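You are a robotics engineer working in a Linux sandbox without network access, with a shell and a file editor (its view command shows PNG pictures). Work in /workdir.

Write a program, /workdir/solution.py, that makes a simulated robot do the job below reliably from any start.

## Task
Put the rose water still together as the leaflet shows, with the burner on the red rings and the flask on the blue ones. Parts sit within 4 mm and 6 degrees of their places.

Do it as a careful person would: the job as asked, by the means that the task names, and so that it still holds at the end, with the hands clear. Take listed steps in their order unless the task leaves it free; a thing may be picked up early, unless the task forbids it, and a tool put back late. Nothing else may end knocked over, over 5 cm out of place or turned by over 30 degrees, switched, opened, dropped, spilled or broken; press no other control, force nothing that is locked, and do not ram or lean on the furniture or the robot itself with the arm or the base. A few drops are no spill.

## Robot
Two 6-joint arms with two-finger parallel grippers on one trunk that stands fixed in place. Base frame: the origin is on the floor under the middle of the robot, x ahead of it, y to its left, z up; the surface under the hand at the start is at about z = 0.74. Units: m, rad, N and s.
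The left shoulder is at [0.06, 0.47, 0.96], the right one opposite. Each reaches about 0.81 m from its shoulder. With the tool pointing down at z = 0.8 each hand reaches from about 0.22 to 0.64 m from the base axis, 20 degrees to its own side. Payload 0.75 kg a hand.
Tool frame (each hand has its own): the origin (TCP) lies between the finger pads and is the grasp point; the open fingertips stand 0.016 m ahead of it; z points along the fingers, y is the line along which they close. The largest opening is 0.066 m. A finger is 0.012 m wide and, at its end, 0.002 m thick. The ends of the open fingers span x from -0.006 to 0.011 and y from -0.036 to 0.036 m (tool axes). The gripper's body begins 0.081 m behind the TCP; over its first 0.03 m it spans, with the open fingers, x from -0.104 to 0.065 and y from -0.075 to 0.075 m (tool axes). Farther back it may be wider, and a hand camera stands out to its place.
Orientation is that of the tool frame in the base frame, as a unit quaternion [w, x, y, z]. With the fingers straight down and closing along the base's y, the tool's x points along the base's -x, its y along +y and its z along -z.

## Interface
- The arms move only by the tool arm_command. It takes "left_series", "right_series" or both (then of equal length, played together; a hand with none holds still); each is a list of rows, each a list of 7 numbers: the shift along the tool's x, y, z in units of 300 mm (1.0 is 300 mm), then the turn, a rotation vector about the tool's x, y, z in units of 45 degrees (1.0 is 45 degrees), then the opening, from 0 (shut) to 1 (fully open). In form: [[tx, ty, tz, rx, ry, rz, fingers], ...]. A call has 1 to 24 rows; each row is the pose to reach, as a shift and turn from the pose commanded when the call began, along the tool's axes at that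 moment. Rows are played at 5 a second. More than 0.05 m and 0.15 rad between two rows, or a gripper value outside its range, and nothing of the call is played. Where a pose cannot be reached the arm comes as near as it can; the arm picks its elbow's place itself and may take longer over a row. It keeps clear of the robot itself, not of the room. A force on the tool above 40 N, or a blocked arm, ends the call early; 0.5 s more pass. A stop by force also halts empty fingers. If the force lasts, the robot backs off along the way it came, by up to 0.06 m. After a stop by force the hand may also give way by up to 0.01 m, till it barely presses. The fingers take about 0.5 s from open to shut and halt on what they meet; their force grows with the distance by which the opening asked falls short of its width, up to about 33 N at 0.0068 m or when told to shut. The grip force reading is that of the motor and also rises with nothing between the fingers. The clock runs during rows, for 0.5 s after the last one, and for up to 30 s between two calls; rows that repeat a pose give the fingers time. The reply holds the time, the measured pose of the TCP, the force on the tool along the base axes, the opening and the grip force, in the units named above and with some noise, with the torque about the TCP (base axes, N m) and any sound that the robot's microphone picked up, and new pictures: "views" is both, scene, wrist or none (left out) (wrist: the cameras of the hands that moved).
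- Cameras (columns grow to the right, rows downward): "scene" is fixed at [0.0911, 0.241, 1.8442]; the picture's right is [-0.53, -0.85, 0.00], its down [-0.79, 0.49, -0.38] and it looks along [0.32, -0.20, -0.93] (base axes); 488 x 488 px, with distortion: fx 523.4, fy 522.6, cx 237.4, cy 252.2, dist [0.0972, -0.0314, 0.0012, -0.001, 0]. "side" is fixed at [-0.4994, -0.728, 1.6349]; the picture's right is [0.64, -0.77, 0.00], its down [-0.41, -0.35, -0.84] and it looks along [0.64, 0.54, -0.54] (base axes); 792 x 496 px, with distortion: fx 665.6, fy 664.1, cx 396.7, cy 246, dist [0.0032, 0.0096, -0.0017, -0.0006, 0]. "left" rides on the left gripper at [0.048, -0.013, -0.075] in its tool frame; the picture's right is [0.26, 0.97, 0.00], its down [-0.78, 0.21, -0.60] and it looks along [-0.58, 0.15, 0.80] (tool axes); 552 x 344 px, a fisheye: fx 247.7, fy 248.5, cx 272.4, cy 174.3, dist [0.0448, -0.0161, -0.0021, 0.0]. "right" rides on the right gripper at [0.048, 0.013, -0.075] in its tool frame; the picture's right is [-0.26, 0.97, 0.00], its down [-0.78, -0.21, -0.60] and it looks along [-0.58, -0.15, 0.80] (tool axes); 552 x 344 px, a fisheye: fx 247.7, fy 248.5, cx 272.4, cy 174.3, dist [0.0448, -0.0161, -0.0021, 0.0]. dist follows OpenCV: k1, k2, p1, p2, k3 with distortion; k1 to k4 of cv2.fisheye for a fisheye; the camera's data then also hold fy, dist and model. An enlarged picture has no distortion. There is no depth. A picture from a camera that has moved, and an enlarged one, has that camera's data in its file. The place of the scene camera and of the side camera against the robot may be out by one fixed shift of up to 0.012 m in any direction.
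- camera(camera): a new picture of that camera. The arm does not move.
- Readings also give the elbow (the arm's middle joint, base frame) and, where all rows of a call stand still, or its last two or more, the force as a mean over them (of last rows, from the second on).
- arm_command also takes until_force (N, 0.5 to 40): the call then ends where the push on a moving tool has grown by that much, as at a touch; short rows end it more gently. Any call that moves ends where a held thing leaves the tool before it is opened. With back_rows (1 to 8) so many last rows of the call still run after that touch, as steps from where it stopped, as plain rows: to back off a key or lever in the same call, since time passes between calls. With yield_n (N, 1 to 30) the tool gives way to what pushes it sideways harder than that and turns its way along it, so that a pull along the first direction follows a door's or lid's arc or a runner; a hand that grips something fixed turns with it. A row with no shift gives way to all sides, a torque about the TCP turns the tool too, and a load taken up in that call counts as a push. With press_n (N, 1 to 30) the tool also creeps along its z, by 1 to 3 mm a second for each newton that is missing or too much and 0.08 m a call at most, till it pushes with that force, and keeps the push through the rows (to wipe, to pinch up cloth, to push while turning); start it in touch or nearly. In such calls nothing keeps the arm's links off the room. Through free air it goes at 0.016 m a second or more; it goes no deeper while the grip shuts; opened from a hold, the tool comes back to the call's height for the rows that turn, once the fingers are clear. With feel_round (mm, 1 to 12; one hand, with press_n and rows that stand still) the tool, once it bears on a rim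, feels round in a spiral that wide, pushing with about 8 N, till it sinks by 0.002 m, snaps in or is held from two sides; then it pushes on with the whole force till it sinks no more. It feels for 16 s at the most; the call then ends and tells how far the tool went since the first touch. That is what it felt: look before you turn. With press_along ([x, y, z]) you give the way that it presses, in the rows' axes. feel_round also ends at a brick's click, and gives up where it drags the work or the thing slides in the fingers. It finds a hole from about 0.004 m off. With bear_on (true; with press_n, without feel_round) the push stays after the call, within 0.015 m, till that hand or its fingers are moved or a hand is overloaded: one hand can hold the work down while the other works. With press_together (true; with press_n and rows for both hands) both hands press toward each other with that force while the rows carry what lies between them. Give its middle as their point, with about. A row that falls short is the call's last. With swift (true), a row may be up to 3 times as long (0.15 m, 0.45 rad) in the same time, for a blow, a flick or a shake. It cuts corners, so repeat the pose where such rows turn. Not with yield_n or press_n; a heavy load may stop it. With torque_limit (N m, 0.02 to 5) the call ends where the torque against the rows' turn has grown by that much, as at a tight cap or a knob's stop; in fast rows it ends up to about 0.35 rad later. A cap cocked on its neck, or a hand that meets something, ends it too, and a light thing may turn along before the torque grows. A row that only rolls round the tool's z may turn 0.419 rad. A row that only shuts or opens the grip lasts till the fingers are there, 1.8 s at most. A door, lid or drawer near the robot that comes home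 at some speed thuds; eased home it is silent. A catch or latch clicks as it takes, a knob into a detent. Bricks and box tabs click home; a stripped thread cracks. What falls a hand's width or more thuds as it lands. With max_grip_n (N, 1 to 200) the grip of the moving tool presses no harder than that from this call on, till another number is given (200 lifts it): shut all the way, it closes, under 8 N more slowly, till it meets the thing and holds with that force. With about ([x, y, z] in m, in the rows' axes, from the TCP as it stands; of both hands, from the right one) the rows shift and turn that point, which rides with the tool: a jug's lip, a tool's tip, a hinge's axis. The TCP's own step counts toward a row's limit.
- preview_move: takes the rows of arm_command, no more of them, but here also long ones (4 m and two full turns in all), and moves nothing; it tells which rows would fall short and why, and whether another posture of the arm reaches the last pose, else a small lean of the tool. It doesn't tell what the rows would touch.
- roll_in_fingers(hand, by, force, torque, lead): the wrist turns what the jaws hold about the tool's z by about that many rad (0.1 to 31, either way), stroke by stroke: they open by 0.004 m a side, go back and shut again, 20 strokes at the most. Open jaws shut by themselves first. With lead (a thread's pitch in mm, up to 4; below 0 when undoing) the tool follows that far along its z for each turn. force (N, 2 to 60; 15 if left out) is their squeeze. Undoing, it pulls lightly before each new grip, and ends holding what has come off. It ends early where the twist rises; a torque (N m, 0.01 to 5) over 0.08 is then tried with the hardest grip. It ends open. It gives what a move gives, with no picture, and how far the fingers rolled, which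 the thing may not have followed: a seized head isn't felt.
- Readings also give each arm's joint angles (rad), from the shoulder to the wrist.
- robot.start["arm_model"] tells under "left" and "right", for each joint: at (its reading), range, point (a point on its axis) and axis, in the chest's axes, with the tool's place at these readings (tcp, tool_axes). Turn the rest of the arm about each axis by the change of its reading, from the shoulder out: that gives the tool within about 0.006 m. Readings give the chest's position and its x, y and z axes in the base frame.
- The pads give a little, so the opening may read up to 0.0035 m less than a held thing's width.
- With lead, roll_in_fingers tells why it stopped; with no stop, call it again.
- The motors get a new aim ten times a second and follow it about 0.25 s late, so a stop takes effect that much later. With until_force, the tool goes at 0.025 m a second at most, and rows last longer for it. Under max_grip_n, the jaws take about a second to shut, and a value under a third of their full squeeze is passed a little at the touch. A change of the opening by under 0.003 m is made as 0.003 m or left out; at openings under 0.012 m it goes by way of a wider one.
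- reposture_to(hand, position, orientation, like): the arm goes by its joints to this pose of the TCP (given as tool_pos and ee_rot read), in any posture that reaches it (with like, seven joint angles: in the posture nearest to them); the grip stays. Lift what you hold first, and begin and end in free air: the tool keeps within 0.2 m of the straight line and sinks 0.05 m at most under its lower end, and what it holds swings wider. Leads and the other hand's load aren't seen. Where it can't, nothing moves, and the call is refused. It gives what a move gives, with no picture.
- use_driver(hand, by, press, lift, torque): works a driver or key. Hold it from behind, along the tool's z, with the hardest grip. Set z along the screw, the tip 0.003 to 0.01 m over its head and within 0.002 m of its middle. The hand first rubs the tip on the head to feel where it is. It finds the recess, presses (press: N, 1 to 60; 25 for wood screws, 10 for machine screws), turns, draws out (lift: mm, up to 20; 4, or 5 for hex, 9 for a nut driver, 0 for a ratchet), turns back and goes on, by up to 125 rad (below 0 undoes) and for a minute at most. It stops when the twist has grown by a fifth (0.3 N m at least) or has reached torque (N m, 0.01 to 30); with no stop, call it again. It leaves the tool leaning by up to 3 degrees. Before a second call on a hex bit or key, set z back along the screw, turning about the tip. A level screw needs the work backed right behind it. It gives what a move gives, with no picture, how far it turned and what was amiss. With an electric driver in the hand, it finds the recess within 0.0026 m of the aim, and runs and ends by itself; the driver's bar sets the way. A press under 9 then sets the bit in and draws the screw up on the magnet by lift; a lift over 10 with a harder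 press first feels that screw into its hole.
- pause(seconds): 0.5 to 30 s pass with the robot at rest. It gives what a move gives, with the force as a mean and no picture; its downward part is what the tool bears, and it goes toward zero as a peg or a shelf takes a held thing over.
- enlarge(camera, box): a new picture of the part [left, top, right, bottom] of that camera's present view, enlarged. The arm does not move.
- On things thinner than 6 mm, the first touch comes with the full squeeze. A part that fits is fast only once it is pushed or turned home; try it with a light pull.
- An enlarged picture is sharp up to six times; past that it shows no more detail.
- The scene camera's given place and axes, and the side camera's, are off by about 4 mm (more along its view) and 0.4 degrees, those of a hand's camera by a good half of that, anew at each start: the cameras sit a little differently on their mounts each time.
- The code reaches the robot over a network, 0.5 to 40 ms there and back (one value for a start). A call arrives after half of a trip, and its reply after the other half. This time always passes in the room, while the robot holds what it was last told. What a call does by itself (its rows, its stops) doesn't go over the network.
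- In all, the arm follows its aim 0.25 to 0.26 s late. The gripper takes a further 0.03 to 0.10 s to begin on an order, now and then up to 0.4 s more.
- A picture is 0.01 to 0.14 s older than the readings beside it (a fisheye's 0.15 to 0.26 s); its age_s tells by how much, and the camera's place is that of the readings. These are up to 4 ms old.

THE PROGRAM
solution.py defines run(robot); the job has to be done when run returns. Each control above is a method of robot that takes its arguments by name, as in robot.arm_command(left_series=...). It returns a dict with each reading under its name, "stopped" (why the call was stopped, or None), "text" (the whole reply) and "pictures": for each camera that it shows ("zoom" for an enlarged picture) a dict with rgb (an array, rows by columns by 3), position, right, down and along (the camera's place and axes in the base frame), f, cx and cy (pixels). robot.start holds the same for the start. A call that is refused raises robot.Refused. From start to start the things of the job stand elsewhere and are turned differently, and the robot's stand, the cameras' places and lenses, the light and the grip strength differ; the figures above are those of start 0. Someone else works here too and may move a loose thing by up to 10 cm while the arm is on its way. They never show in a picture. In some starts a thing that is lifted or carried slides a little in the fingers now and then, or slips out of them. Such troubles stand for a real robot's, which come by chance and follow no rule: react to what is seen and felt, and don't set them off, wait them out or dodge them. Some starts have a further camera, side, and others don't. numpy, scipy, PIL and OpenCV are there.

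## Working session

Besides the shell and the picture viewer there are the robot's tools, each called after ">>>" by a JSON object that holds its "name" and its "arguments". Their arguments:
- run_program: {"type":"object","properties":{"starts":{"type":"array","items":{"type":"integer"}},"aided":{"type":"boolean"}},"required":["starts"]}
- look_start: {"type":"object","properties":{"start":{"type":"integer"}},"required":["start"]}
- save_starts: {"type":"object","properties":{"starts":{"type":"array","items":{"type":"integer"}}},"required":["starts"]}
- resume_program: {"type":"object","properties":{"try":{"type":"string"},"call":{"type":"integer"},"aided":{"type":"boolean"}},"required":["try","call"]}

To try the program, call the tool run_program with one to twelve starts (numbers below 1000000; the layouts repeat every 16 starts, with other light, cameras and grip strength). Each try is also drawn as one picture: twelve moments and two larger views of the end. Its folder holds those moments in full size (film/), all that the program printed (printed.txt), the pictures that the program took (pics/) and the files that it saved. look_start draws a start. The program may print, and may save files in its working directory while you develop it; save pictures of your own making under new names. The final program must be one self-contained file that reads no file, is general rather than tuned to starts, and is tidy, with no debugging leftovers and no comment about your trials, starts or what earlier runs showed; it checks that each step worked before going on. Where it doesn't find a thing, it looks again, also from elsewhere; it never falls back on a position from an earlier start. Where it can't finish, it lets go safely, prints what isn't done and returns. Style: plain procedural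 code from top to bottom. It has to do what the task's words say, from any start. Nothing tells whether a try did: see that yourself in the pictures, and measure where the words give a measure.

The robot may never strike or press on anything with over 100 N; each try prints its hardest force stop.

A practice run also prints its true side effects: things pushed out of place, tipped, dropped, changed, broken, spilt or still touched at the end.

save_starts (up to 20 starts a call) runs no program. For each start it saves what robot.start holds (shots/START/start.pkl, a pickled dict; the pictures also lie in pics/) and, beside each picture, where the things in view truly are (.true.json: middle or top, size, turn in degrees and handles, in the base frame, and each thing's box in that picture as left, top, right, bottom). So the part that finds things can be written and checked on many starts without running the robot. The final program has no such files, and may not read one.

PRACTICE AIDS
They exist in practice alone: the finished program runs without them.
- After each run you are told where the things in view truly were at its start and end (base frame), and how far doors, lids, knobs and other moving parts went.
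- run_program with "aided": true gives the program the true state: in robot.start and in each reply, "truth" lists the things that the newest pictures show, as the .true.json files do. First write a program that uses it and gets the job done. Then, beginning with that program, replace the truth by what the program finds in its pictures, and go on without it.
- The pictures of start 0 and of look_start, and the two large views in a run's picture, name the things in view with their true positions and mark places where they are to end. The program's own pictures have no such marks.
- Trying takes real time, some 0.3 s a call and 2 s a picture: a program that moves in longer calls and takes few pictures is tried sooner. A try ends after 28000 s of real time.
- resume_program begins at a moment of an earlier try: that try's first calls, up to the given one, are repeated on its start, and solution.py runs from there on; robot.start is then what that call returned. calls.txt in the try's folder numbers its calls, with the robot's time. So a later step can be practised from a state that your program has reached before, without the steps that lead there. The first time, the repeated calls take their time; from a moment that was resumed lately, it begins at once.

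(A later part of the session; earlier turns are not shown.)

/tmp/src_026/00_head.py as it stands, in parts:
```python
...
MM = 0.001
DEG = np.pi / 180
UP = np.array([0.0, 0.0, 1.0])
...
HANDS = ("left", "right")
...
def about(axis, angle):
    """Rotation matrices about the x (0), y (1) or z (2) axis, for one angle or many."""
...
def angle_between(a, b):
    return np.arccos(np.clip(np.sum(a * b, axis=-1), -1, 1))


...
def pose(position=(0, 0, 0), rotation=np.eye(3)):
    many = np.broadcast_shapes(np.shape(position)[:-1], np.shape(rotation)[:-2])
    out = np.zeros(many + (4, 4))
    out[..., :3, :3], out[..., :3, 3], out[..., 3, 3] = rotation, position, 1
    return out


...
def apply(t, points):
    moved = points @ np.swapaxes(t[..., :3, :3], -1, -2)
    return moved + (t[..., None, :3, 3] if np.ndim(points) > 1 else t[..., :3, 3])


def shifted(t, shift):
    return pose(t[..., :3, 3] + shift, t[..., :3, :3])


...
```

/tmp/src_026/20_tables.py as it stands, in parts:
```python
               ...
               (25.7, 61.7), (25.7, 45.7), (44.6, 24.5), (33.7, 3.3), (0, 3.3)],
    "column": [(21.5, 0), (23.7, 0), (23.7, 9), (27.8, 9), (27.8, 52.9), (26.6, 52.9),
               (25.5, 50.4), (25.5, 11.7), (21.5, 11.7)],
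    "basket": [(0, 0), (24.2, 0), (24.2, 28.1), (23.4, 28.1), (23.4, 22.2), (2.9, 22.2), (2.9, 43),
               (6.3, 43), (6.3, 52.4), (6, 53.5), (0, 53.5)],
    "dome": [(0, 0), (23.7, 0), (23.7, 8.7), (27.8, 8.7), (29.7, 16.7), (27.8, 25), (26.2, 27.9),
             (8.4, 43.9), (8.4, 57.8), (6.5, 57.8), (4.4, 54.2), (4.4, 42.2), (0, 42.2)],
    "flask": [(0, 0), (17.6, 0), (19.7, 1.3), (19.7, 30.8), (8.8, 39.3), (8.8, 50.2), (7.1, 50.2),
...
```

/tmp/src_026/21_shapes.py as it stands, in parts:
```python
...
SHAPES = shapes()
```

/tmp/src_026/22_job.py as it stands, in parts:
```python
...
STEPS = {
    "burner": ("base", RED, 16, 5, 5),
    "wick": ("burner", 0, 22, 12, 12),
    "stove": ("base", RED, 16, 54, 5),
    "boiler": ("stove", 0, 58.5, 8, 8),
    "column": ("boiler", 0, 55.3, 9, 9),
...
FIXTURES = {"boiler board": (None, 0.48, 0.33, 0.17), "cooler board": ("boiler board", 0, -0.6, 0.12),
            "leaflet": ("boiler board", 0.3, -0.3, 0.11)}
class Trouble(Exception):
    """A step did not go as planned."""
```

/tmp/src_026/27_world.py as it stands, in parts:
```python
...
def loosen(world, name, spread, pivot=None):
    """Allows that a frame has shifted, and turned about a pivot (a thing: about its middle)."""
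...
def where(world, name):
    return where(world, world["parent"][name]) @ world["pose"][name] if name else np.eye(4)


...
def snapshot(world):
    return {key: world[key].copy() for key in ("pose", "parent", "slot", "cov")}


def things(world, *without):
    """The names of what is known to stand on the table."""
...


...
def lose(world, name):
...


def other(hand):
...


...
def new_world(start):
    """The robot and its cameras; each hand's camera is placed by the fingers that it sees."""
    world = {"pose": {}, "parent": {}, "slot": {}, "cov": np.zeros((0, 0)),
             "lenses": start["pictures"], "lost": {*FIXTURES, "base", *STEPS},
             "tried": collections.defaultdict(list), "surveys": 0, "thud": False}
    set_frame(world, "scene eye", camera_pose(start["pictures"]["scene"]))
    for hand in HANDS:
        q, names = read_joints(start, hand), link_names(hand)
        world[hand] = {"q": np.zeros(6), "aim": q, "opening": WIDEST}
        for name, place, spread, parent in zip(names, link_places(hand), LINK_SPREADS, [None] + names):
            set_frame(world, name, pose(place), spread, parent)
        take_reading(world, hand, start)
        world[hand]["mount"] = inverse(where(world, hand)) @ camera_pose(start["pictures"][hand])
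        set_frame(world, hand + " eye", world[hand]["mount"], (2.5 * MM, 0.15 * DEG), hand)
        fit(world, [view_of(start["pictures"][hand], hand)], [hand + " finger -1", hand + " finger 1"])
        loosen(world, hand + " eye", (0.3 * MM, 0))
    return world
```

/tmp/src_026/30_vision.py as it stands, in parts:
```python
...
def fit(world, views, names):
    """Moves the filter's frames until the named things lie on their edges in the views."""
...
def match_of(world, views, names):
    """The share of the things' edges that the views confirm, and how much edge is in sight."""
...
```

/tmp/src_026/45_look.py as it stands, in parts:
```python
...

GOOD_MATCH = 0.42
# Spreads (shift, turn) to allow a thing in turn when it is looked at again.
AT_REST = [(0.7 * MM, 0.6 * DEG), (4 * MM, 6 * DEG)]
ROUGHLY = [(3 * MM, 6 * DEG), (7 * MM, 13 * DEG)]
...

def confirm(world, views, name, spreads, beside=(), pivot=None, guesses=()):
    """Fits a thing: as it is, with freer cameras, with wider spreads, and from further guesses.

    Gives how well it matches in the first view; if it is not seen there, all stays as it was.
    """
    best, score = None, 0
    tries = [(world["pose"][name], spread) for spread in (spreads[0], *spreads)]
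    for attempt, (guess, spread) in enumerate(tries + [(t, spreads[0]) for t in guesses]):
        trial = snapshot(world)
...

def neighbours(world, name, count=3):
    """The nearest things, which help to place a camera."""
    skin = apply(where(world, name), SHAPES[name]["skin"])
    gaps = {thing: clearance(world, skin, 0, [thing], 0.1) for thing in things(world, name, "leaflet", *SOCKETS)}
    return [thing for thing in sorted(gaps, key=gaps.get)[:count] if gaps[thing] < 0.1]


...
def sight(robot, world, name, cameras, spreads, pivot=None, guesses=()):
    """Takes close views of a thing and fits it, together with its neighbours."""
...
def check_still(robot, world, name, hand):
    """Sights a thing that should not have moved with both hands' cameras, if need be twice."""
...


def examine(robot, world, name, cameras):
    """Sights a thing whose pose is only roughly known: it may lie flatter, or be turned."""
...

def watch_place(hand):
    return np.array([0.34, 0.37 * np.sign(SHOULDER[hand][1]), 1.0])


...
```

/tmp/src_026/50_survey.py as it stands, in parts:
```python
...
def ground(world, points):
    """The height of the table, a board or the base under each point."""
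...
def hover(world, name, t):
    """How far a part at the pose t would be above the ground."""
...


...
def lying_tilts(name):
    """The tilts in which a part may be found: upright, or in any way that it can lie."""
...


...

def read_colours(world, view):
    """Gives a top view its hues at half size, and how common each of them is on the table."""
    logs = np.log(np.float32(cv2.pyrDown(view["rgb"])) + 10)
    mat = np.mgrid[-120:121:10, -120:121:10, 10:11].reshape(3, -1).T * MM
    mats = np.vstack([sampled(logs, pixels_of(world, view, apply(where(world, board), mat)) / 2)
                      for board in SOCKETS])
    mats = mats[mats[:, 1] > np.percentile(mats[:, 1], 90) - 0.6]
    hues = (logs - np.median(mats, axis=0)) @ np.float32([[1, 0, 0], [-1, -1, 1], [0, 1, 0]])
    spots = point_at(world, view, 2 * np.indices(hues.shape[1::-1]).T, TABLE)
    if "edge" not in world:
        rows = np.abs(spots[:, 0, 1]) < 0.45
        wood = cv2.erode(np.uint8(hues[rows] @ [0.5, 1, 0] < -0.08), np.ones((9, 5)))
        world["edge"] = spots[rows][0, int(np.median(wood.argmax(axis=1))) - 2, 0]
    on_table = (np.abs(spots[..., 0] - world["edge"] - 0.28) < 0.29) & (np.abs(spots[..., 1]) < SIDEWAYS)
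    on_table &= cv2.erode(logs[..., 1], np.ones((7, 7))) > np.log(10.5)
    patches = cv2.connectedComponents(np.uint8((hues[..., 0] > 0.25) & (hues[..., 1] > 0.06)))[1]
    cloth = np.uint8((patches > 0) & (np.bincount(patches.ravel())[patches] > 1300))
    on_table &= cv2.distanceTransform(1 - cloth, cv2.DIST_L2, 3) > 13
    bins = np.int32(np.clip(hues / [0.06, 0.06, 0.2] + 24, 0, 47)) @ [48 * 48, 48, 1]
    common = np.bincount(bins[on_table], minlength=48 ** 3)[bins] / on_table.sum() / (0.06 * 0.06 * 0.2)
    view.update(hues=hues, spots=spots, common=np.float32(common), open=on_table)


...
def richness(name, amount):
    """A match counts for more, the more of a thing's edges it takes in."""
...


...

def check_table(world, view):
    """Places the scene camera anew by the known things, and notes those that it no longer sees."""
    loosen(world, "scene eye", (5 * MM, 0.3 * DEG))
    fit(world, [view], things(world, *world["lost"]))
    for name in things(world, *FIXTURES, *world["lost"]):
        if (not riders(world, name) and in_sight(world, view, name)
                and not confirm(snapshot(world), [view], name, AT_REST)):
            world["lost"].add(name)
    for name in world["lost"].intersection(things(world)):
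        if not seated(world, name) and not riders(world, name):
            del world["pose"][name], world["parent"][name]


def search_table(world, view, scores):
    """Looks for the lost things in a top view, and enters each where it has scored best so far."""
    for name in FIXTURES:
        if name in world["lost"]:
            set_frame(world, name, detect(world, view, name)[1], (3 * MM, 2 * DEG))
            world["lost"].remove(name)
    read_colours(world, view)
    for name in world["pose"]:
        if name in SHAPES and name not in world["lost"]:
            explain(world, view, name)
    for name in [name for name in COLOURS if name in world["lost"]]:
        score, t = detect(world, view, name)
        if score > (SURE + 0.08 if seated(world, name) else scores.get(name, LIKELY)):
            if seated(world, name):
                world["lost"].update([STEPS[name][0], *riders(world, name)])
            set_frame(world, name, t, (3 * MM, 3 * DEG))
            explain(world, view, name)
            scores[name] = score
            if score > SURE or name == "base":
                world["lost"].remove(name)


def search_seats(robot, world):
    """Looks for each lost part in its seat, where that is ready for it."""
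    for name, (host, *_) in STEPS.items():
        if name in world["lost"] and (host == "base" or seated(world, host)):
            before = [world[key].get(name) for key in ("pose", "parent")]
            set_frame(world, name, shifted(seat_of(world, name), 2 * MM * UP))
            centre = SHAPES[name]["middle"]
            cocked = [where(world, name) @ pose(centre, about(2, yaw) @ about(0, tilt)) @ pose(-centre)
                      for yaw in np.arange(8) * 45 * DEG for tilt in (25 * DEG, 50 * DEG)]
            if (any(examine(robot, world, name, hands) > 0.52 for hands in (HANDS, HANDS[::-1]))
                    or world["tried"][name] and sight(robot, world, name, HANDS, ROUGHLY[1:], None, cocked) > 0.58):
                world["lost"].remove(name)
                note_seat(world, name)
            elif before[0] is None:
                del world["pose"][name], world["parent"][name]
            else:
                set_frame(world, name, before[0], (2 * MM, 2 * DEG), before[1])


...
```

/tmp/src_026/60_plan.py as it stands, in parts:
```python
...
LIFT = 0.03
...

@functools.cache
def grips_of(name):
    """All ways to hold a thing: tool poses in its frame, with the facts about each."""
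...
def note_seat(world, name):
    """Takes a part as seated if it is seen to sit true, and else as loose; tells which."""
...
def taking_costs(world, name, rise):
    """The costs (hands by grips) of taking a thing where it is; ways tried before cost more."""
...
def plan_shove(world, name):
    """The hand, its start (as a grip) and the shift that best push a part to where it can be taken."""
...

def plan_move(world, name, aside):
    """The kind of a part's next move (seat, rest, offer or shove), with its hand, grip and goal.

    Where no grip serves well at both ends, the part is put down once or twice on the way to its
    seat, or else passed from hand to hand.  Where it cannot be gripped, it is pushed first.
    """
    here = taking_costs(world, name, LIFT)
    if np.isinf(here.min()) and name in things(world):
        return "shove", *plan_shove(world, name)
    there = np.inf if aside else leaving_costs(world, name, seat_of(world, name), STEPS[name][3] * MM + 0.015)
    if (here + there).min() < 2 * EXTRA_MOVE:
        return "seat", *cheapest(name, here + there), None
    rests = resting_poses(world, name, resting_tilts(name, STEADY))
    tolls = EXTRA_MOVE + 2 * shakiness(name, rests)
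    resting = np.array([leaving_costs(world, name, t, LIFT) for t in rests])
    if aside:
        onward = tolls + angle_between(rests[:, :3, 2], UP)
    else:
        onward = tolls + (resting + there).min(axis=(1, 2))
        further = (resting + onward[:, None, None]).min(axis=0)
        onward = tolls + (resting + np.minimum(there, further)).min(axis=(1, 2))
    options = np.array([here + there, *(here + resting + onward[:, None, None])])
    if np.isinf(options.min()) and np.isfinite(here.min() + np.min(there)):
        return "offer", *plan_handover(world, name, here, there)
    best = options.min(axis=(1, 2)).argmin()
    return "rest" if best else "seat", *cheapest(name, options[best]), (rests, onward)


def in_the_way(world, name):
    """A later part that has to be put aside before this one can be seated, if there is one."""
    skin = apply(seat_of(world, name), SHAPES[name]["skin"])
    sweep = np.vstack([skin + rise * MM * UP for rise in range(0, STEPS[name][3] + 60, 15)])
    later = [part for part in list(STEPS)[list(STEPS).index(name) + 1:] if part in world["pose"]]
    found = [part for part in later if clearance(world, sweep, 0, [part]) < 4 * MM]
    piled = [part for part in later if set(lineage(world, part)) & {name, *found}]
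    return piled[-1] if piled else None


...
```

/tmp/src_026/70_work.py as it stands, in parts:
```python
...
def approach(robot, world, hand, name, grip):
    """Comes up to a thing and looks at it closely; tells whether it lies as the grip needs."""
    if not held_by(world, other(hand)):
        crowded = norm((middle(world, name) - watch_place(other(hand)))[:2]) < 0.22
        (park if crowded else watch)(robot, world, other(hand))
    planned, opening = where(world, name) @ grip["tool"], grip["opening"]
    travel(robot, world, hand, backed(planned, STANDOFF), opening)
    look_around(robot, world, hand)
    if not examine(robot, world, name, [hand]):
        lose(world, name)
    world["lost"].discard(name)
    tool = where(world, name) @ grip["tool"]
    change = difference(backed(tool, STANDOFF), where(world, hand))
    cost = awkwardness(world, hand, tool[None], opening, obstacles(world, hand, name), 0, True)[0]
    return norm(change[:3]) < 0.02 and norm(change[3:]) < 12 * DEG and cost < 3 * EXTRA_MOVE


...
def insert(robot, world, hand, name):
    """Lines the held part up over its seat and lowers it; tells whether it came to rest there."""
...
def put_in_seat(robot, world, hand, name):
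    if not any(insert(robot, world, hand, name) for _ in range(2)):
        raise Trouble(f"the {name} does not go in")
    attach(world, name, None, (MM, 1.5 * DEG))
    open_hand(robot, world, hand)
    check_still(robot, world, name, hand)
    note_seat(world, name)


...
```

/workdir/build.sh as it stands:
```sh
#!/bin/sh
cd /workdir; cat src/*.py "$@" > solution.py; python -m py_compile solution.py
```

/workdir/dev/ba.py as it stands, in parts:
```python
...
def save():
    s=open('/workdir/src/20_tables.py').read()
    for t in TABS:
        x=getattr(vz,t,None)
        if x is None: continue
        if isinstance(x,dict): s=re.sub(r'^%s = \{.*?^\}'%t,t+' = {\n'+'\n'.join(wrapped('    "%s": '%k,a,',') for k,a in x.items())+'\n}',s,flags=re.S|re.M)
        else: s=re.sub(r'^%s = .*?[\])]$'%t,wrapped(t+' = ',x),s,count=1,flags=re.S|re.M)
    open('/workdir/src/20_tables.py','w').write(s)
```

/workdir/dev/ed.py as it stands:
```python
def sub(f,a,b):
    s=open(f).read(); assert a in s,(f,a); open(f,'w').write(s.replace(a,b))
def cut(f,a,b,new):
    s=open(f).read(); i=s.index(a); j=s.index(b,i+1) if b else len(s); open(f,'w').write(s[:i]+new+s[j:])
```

```bash
cd /workdir/src && python - <<'EOF'
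import sys; sys.path.insert(0,'../dev')
from ed import *
sub('20_tables.py','''    "column": [(21.5, 0), (23.7, 0), (23.7, 9), (27.8, 9), (27.8, 52.9), (26.6, 52.9),
               (25.5, 50.4), (25.5, 11.7), (21.5, 11.7)],''','''    "column": [(21.4, 0), (23, 0), (24.4, 1.5), (24.4, 9.3), (27.8, 9.3), (27.8, 52.9),
               (26.6, 52.9), (25.5, 50.4), (25.5, 12.2), (21.4, 12.2)],''')
sub('20_tables.py','''    "dome": [(0, 0), (23.7, 0), (23.7, 8.7), (27.8, 8.7), (29.7, 16.7), (27.8, 25), (26.2, 27.9),
             (8.4, 43.9), (8.4, 57.8), (6.5, 57.8), (4.4, 54.2), (4.4, 42.2), (0, 42.2)],''','''    "dome": [(0, 0), (23, 0), (24.4, 1.5), (24.4, 9), (27.8, 9), (29.7, 16.7), (27.8, 25),
             (26.2, 27.9), (8.4, 43.9), (8.4, 57.8), (6.5, 57.8), (4.4, 54.2), (4.4, 42.2), (0, 42.2)],''')

cut('45_look.py','def confirm(','def neighbours(','''def sunk(world, name):
    """Whether a part would be well below the ground."""
    corners = apply(where(world, name), SHAPES[name]["hull"])
    return name in STEPS and corners[:, 2].min() < ground(world, corners).min() - 8 * MM


def confirm(world, views, name, spreads, beside=(), pivot=None, guesses=()):
    """Fits a thing: as it is, with freer cameras, with wider spreads, and from further guesses.

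    Gives how well it matches in the first view; if it is not seen there, all stays as it was.
    """
    best, score = None, -np.inf
    tries = [(world["pose"][name], spread) for spread in (spreads[0], *spreads)]
    for attempt, (guess, spread) in enumerate(tries + [(t, spreads[0]) for t in guesses]):
        trial = snapshot(world)
        trial["pose"][name] = guess
        loosen(trial, name, spread, pivot)
        for frame in [*beside, *[world["parent"][view["eye"]] for view in views]]:
            if attempt == 1 and frame in HANDS:
                loosen(trial, frame, (3 * MM, 0.014))
            elif attempt and (frame in STEPS or frame in HANDS):
                loosen(trial, frame, (1.5 * MM, 0.007))
        fit(trial, views, [name, *beside])
        match, amount = match_of(trial, views[:1], [name])
        tumbled = angle_between(trial["pose"][name][:3, 2], world["pose"][name][:3, 2]) > 40 * DEG
        if match < GOOD_MATCH or tumbled and match * richness(name, amount) < 0.5 or sunk(trial, name):
            continue
        matches, amounts = np.array([match_of(trial, [view], [thing])
                                     for thing in (name, *beside) for view in views]).T
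        own = np.arange(len(amounts)) < len(views)
        worth = matches - CHANCE_MATCH + 0.02 * (attempt == 0) - 0.04 * tumbled * own
        if worth @ (np.sqrt(amounts) * (1 + 2 * own)) > score:
            best, score = trial, worth @ (np.sqrt(amounts) * (1 + 2 * own))
        if matches[amounts > 25].min(initial=1) > 0.55 and not len(guesses):
            break
    if not best:
        return 0
    world.update(best)
    return match_of(world, views[:1], [name])[0]


''')
sub('45_look.py','GOOD_MATCH = 0.42\n','# The share of its edges that a picture confirms by chance, and for a thing that is there.\nCHANCE_MATCH, GOOD_MATCH = 0.2, 0.42\n')
sub('45_look.py','def watch_place(','''def examine_all_round(robot, world, name, cameras):
    """Sights a part that may have tumbled, trying it with its axis in every direction."""
    t, weight = where(world, name), SHAPES[name]["skin"].mean(axis=0)
    turns = turns_for(np.arange(7) * 30 * DEG, 30 * DEG)
    guesses = pose(apply(t, weight), turns) @ pose(-weight)
    if hover(world, name, t) < 0.01:
        guesses = [shifted(guess, -hover(world, name, guess) * UP) for guess in guesses]
    return sight(robot, world, name, cameras, ROUGHLY, guesses=guesses)


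def watch_place(''')
cut('50_survey.py','@functools.cache\ndef likely_turns','def read_colours','''def turns_for(tilts, step, is_round=True):
    """Rotations with these tilts toward all sides, about a step apart."""
    counts = np.ceil(2 * np.pi * (np.sin(tilts) + 1e-6 if is_round else np.ones(len(tilts))) / step)
    return np.array([about(2, 2 * np.pi * k / count) @ about(0, tilt)
                     for tilt, count in zip(tilts, counts) for k in np.arange(count)])


@functools.cache
def likely_turns(name, propped):
    """The rotations in which to look for a thing: as it lies flat, or propped on a board's edge."""
    if name not in STEPS:
        return about(2, np.arange(*((0, 360, 3) if name == "base" else (-116, -63, 1))) * DEG)
    step = np.clip(6 * MM / SHAPES[name]["radius"], 4 * DEG, 14 * DEG)
    slants = np.arange(step, 29 * DEG, step) if propped and name != "pipe" else np.zeros(0)
    return turns_for(np.add.outer(lying_tilts(name), np.r_[0, slants, -slants]).ravel(), step, name != "pipe")


''')
cut('50_survey.py','''            centre = SHAPES[name]["middle"]
            cocked''','''                world["lost"].remove(name)
                note_seat''','''            if (any(examine(robot, world, name, hands) > 0.52 for hands in (HANDS, HANDS[::-1]))
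                    or world["tried"][name] and examine_all_round(robot, world, name, HANDS) > 0.58):
''')
sub('50_survey.py','''        check_table(world, view)
''','''        check_table(world, view)
        world["strayed"].update(world["lost"].intersection(STEPS))
''')
sub('27_world.py','''"lost": {*FIXTURES, "base", *STEPS},
''','''"lost": {*FIXTURES, "base", *STEPS}, "strayed": set(),
''')
sub('70_work.py','''    if not examine(robot, world, name, [hand]):
        lose(world, name)
    world["lost"].discard(name)
''','''    if name in world["strayed"] and examine_all_round(robot, world, name, [hand]):
        world["strayed"].remove(name)
    if not examine(robot, world, name, [hand]):
        lose(world, name)
    world["lost"].discard(name)
''')
cut('60_plan.py','def plan_move(','    there = np.inf','''def plan_carry(world, name, aside):
    """The kind of a part's next move (seat, rest or offer), with its hand, grip and goal.

    Where no grip serves well at both ends, the part is put down once or twice on the way to its
    seat, or else passed from hand to hand.
    """
    here = taking_costs(world, name, LIFT)
    if np.isinf(here.min()):
        raise Trouble(f"there is no way to take the {name}")
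''')
sub('60_plan.py','def in_the_way(','''def plan_move(world, name, aside):
    """Like plan_carry; a part that cannot be carried from where it lies is pushed first."""
    try:
        return plan_carry(world, name, aside)
    except Trouble:
        if name not in things(world):
            raise
        return "shove", *plan_shove(world, name)


def in_the_way(''')
sub('60_plan.py','np.isfinite(here.min() + np.min(there))','np.isfinite(np.min(there))')
EOF
cd /workdir; python - <<'EOF'
import cv2
im=cv2.imread('start0/pics/000_scene.png'); print(im.shape)
EOF
ls pics | head; ls v; ls shots | head -30
```

```text
(488, 488, 3)
a.png
best.pkl
c121.png
c122.png
c161.png
c81.png
hand.pkl
src_old
tables0.py
tables1.py
w_011_start11.pkl
w_011_start3.pkl
w_011_start8.pkl
w_012_start11.pkl
w_012_start7.pkl
w_012_start8.pkl
0
1
10
1003
11
12
13
14
15
16
17
18
19
2
2005
3
30007
35
4
400009
5
500010
51
6
7
8
9
999999
```

```bash
cd /workdir/src && python - <<'EOF'
import sys; sys.path.insert(0,'../dev')
from ed import *
sub('70_work.py','''    if name in world["strayed"] and examine_all_round(robot, world, name, [hand]):
        world["strayed"].remove(name)
''','''    if name in world["strayed"]:
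        examine_all_round(robot, world, name, [hand])
''')
sub('70_work.py','''    check_still(robot, world, name, hand)
    note_seat(world, name)
''','''    if name in world["strayed"]:
        examine_all_round(robot, world, name, [other(hand), hand])
    check_still(robot, world, name, hand)
    note_seat(world, name)
''')
EOF
cd /workdir; ./build.sh dev/hooks.py dev/drops.py; cat > /tmp/q.py <<'EOF'
import sys; sys.path.insert(0,'/workdir/dev')
from vz import *
print(len(turns_for(np.arange(7)*30*DEG,30*DEG)),[len(likely_turns(n,p)) for n in ('pipe','coil','wick','boiler') for p in (False,True)])
import importlib
g={}; exec(''.join(open(f).read() for f in sorted(glob.glob('/tmp/src_026/*.py'))),g)
print([len(g['likely_turns'](n,p)) for n in ('pipe','coil','wick','boiler') for p in (False,True)])
print(len(turns_for(np.array([0.]),.1)), turns_for(np.array([np.pi]),.1).shape)
EOF
python /tmp/q.py; cat dev/t23.py | head -30; ls runs/021*/ | head
```

```text
51 [270, 270, 98, 954, 78, 398, 48, 522]
[270, 270, 98, 954, 78, 398, 48, 522]
1 (1, 3, 3)
from vz import *
def world_of(f):
    V,W,T=pickle.load(open(f,'rb')); w,C,m=pickle.load(open(f[:-7]+'world.pkl','rb')); w['tried']=collections.defaultdict(list)
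    for h in HANDS: w[h]=dict(q=joints_for(h,where(w,h)),opening=WIDEST,width=WIDEST)
    return w
def reaches(w): return '(%.2f %.2f %.2f)'%tuple(norm((apply(where(w,'base'),np.array([x*MM,0,0]))-SHOULDER[h])[:2]) for h,x,_ in EASY_REACH)
def rest_for(w,h,name,g,goals,risks):
    w={**w,**snapshot(w)}; set_frame(w,name,inverse(g['tool']),parent=h); w[h]['grip']=g
    options=[spin_costs(w,h,name,goal,LIFT) for goal in goals]; costs=np.array([c+r for (_,c),r in zip(options,risks)]); i,j=np.unravel_index(costs.argmin(),costs.shape)
    assert np.isfinite(costs.min()); return goals[i]@options[i][0][j]
def one(f):
    w=world_of(f); o='L%d'%(int(f.split('start')[1].split('/')[0])%16)+reaches(w); t0=time.time()
    for _ in range(4):
        d=plan_drag(w)
        if not d: break
        h,g,way=d; w['pose']['base']=way[-1]; s=difference(way[-1]@g['tool'],way[0]@g['tool'])
        o+=' drag %s %s lean %.0f %s %.0f%s'%(h[0],'RB'[int(g['width']<.05)],angle_between(-g['tool'][:3,2],UP)/DEG,(s[:2]*1e3).round(),s[5]/DEG,reaches(w))
    for name in STEPS:
        try:
            for _ in range(4):
                kind,h,g,goal=plan_move(w,name,False); goal=None if kind=='seat' else goal if kind=='offer' else rest_for(w,h,name,g,*goal); t=where(w,name)@g['tool']; lean=angle_between(-t[:3,2],UP)/DEG; th=angle_between(-g['tool'][:3,2],UP)/DEG
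                if goal is not None or _ or max(lean,th)>46: o+=' %s:%s w%.0f lean%.0f th%.0f'%(name[:4],h[0],g['width']*1e3,lean,th)
                if goal is None: break
                o+='>%s t%.0f'%(goal[:2,3],angle_between(goal[:3,2],UP)/DEG); set_frame(w,name,goal); o+=kind
                if kind=='offer': turn_arm(w,h,reach(w,h,goal@g['tool'])); attach(w,name,h,(0,0)); [set_frame(w,f'{h} finger {s}',pose((0,s*g['width']/2,0)),parent=h) for s in (-1,1)]; o+='%.2f yaw %.0f'%(goal[2,3],heading(goal[:3,0])/DEG)
        except Trouble as e: o+=' !!'+str(e)
        set_frame(w,name,seat_of(w,name)); note_seat(w,name)
    return o+' t%.0f'%(time.time()-t0)
if __name__=='__main__':
    import multiprocessing as mp
runs/021_start100/:
calls.txt
film.png
follow.pkl
printed.txt
solution.py
top.pkl
world.pkl

runs/021_start101/:
```

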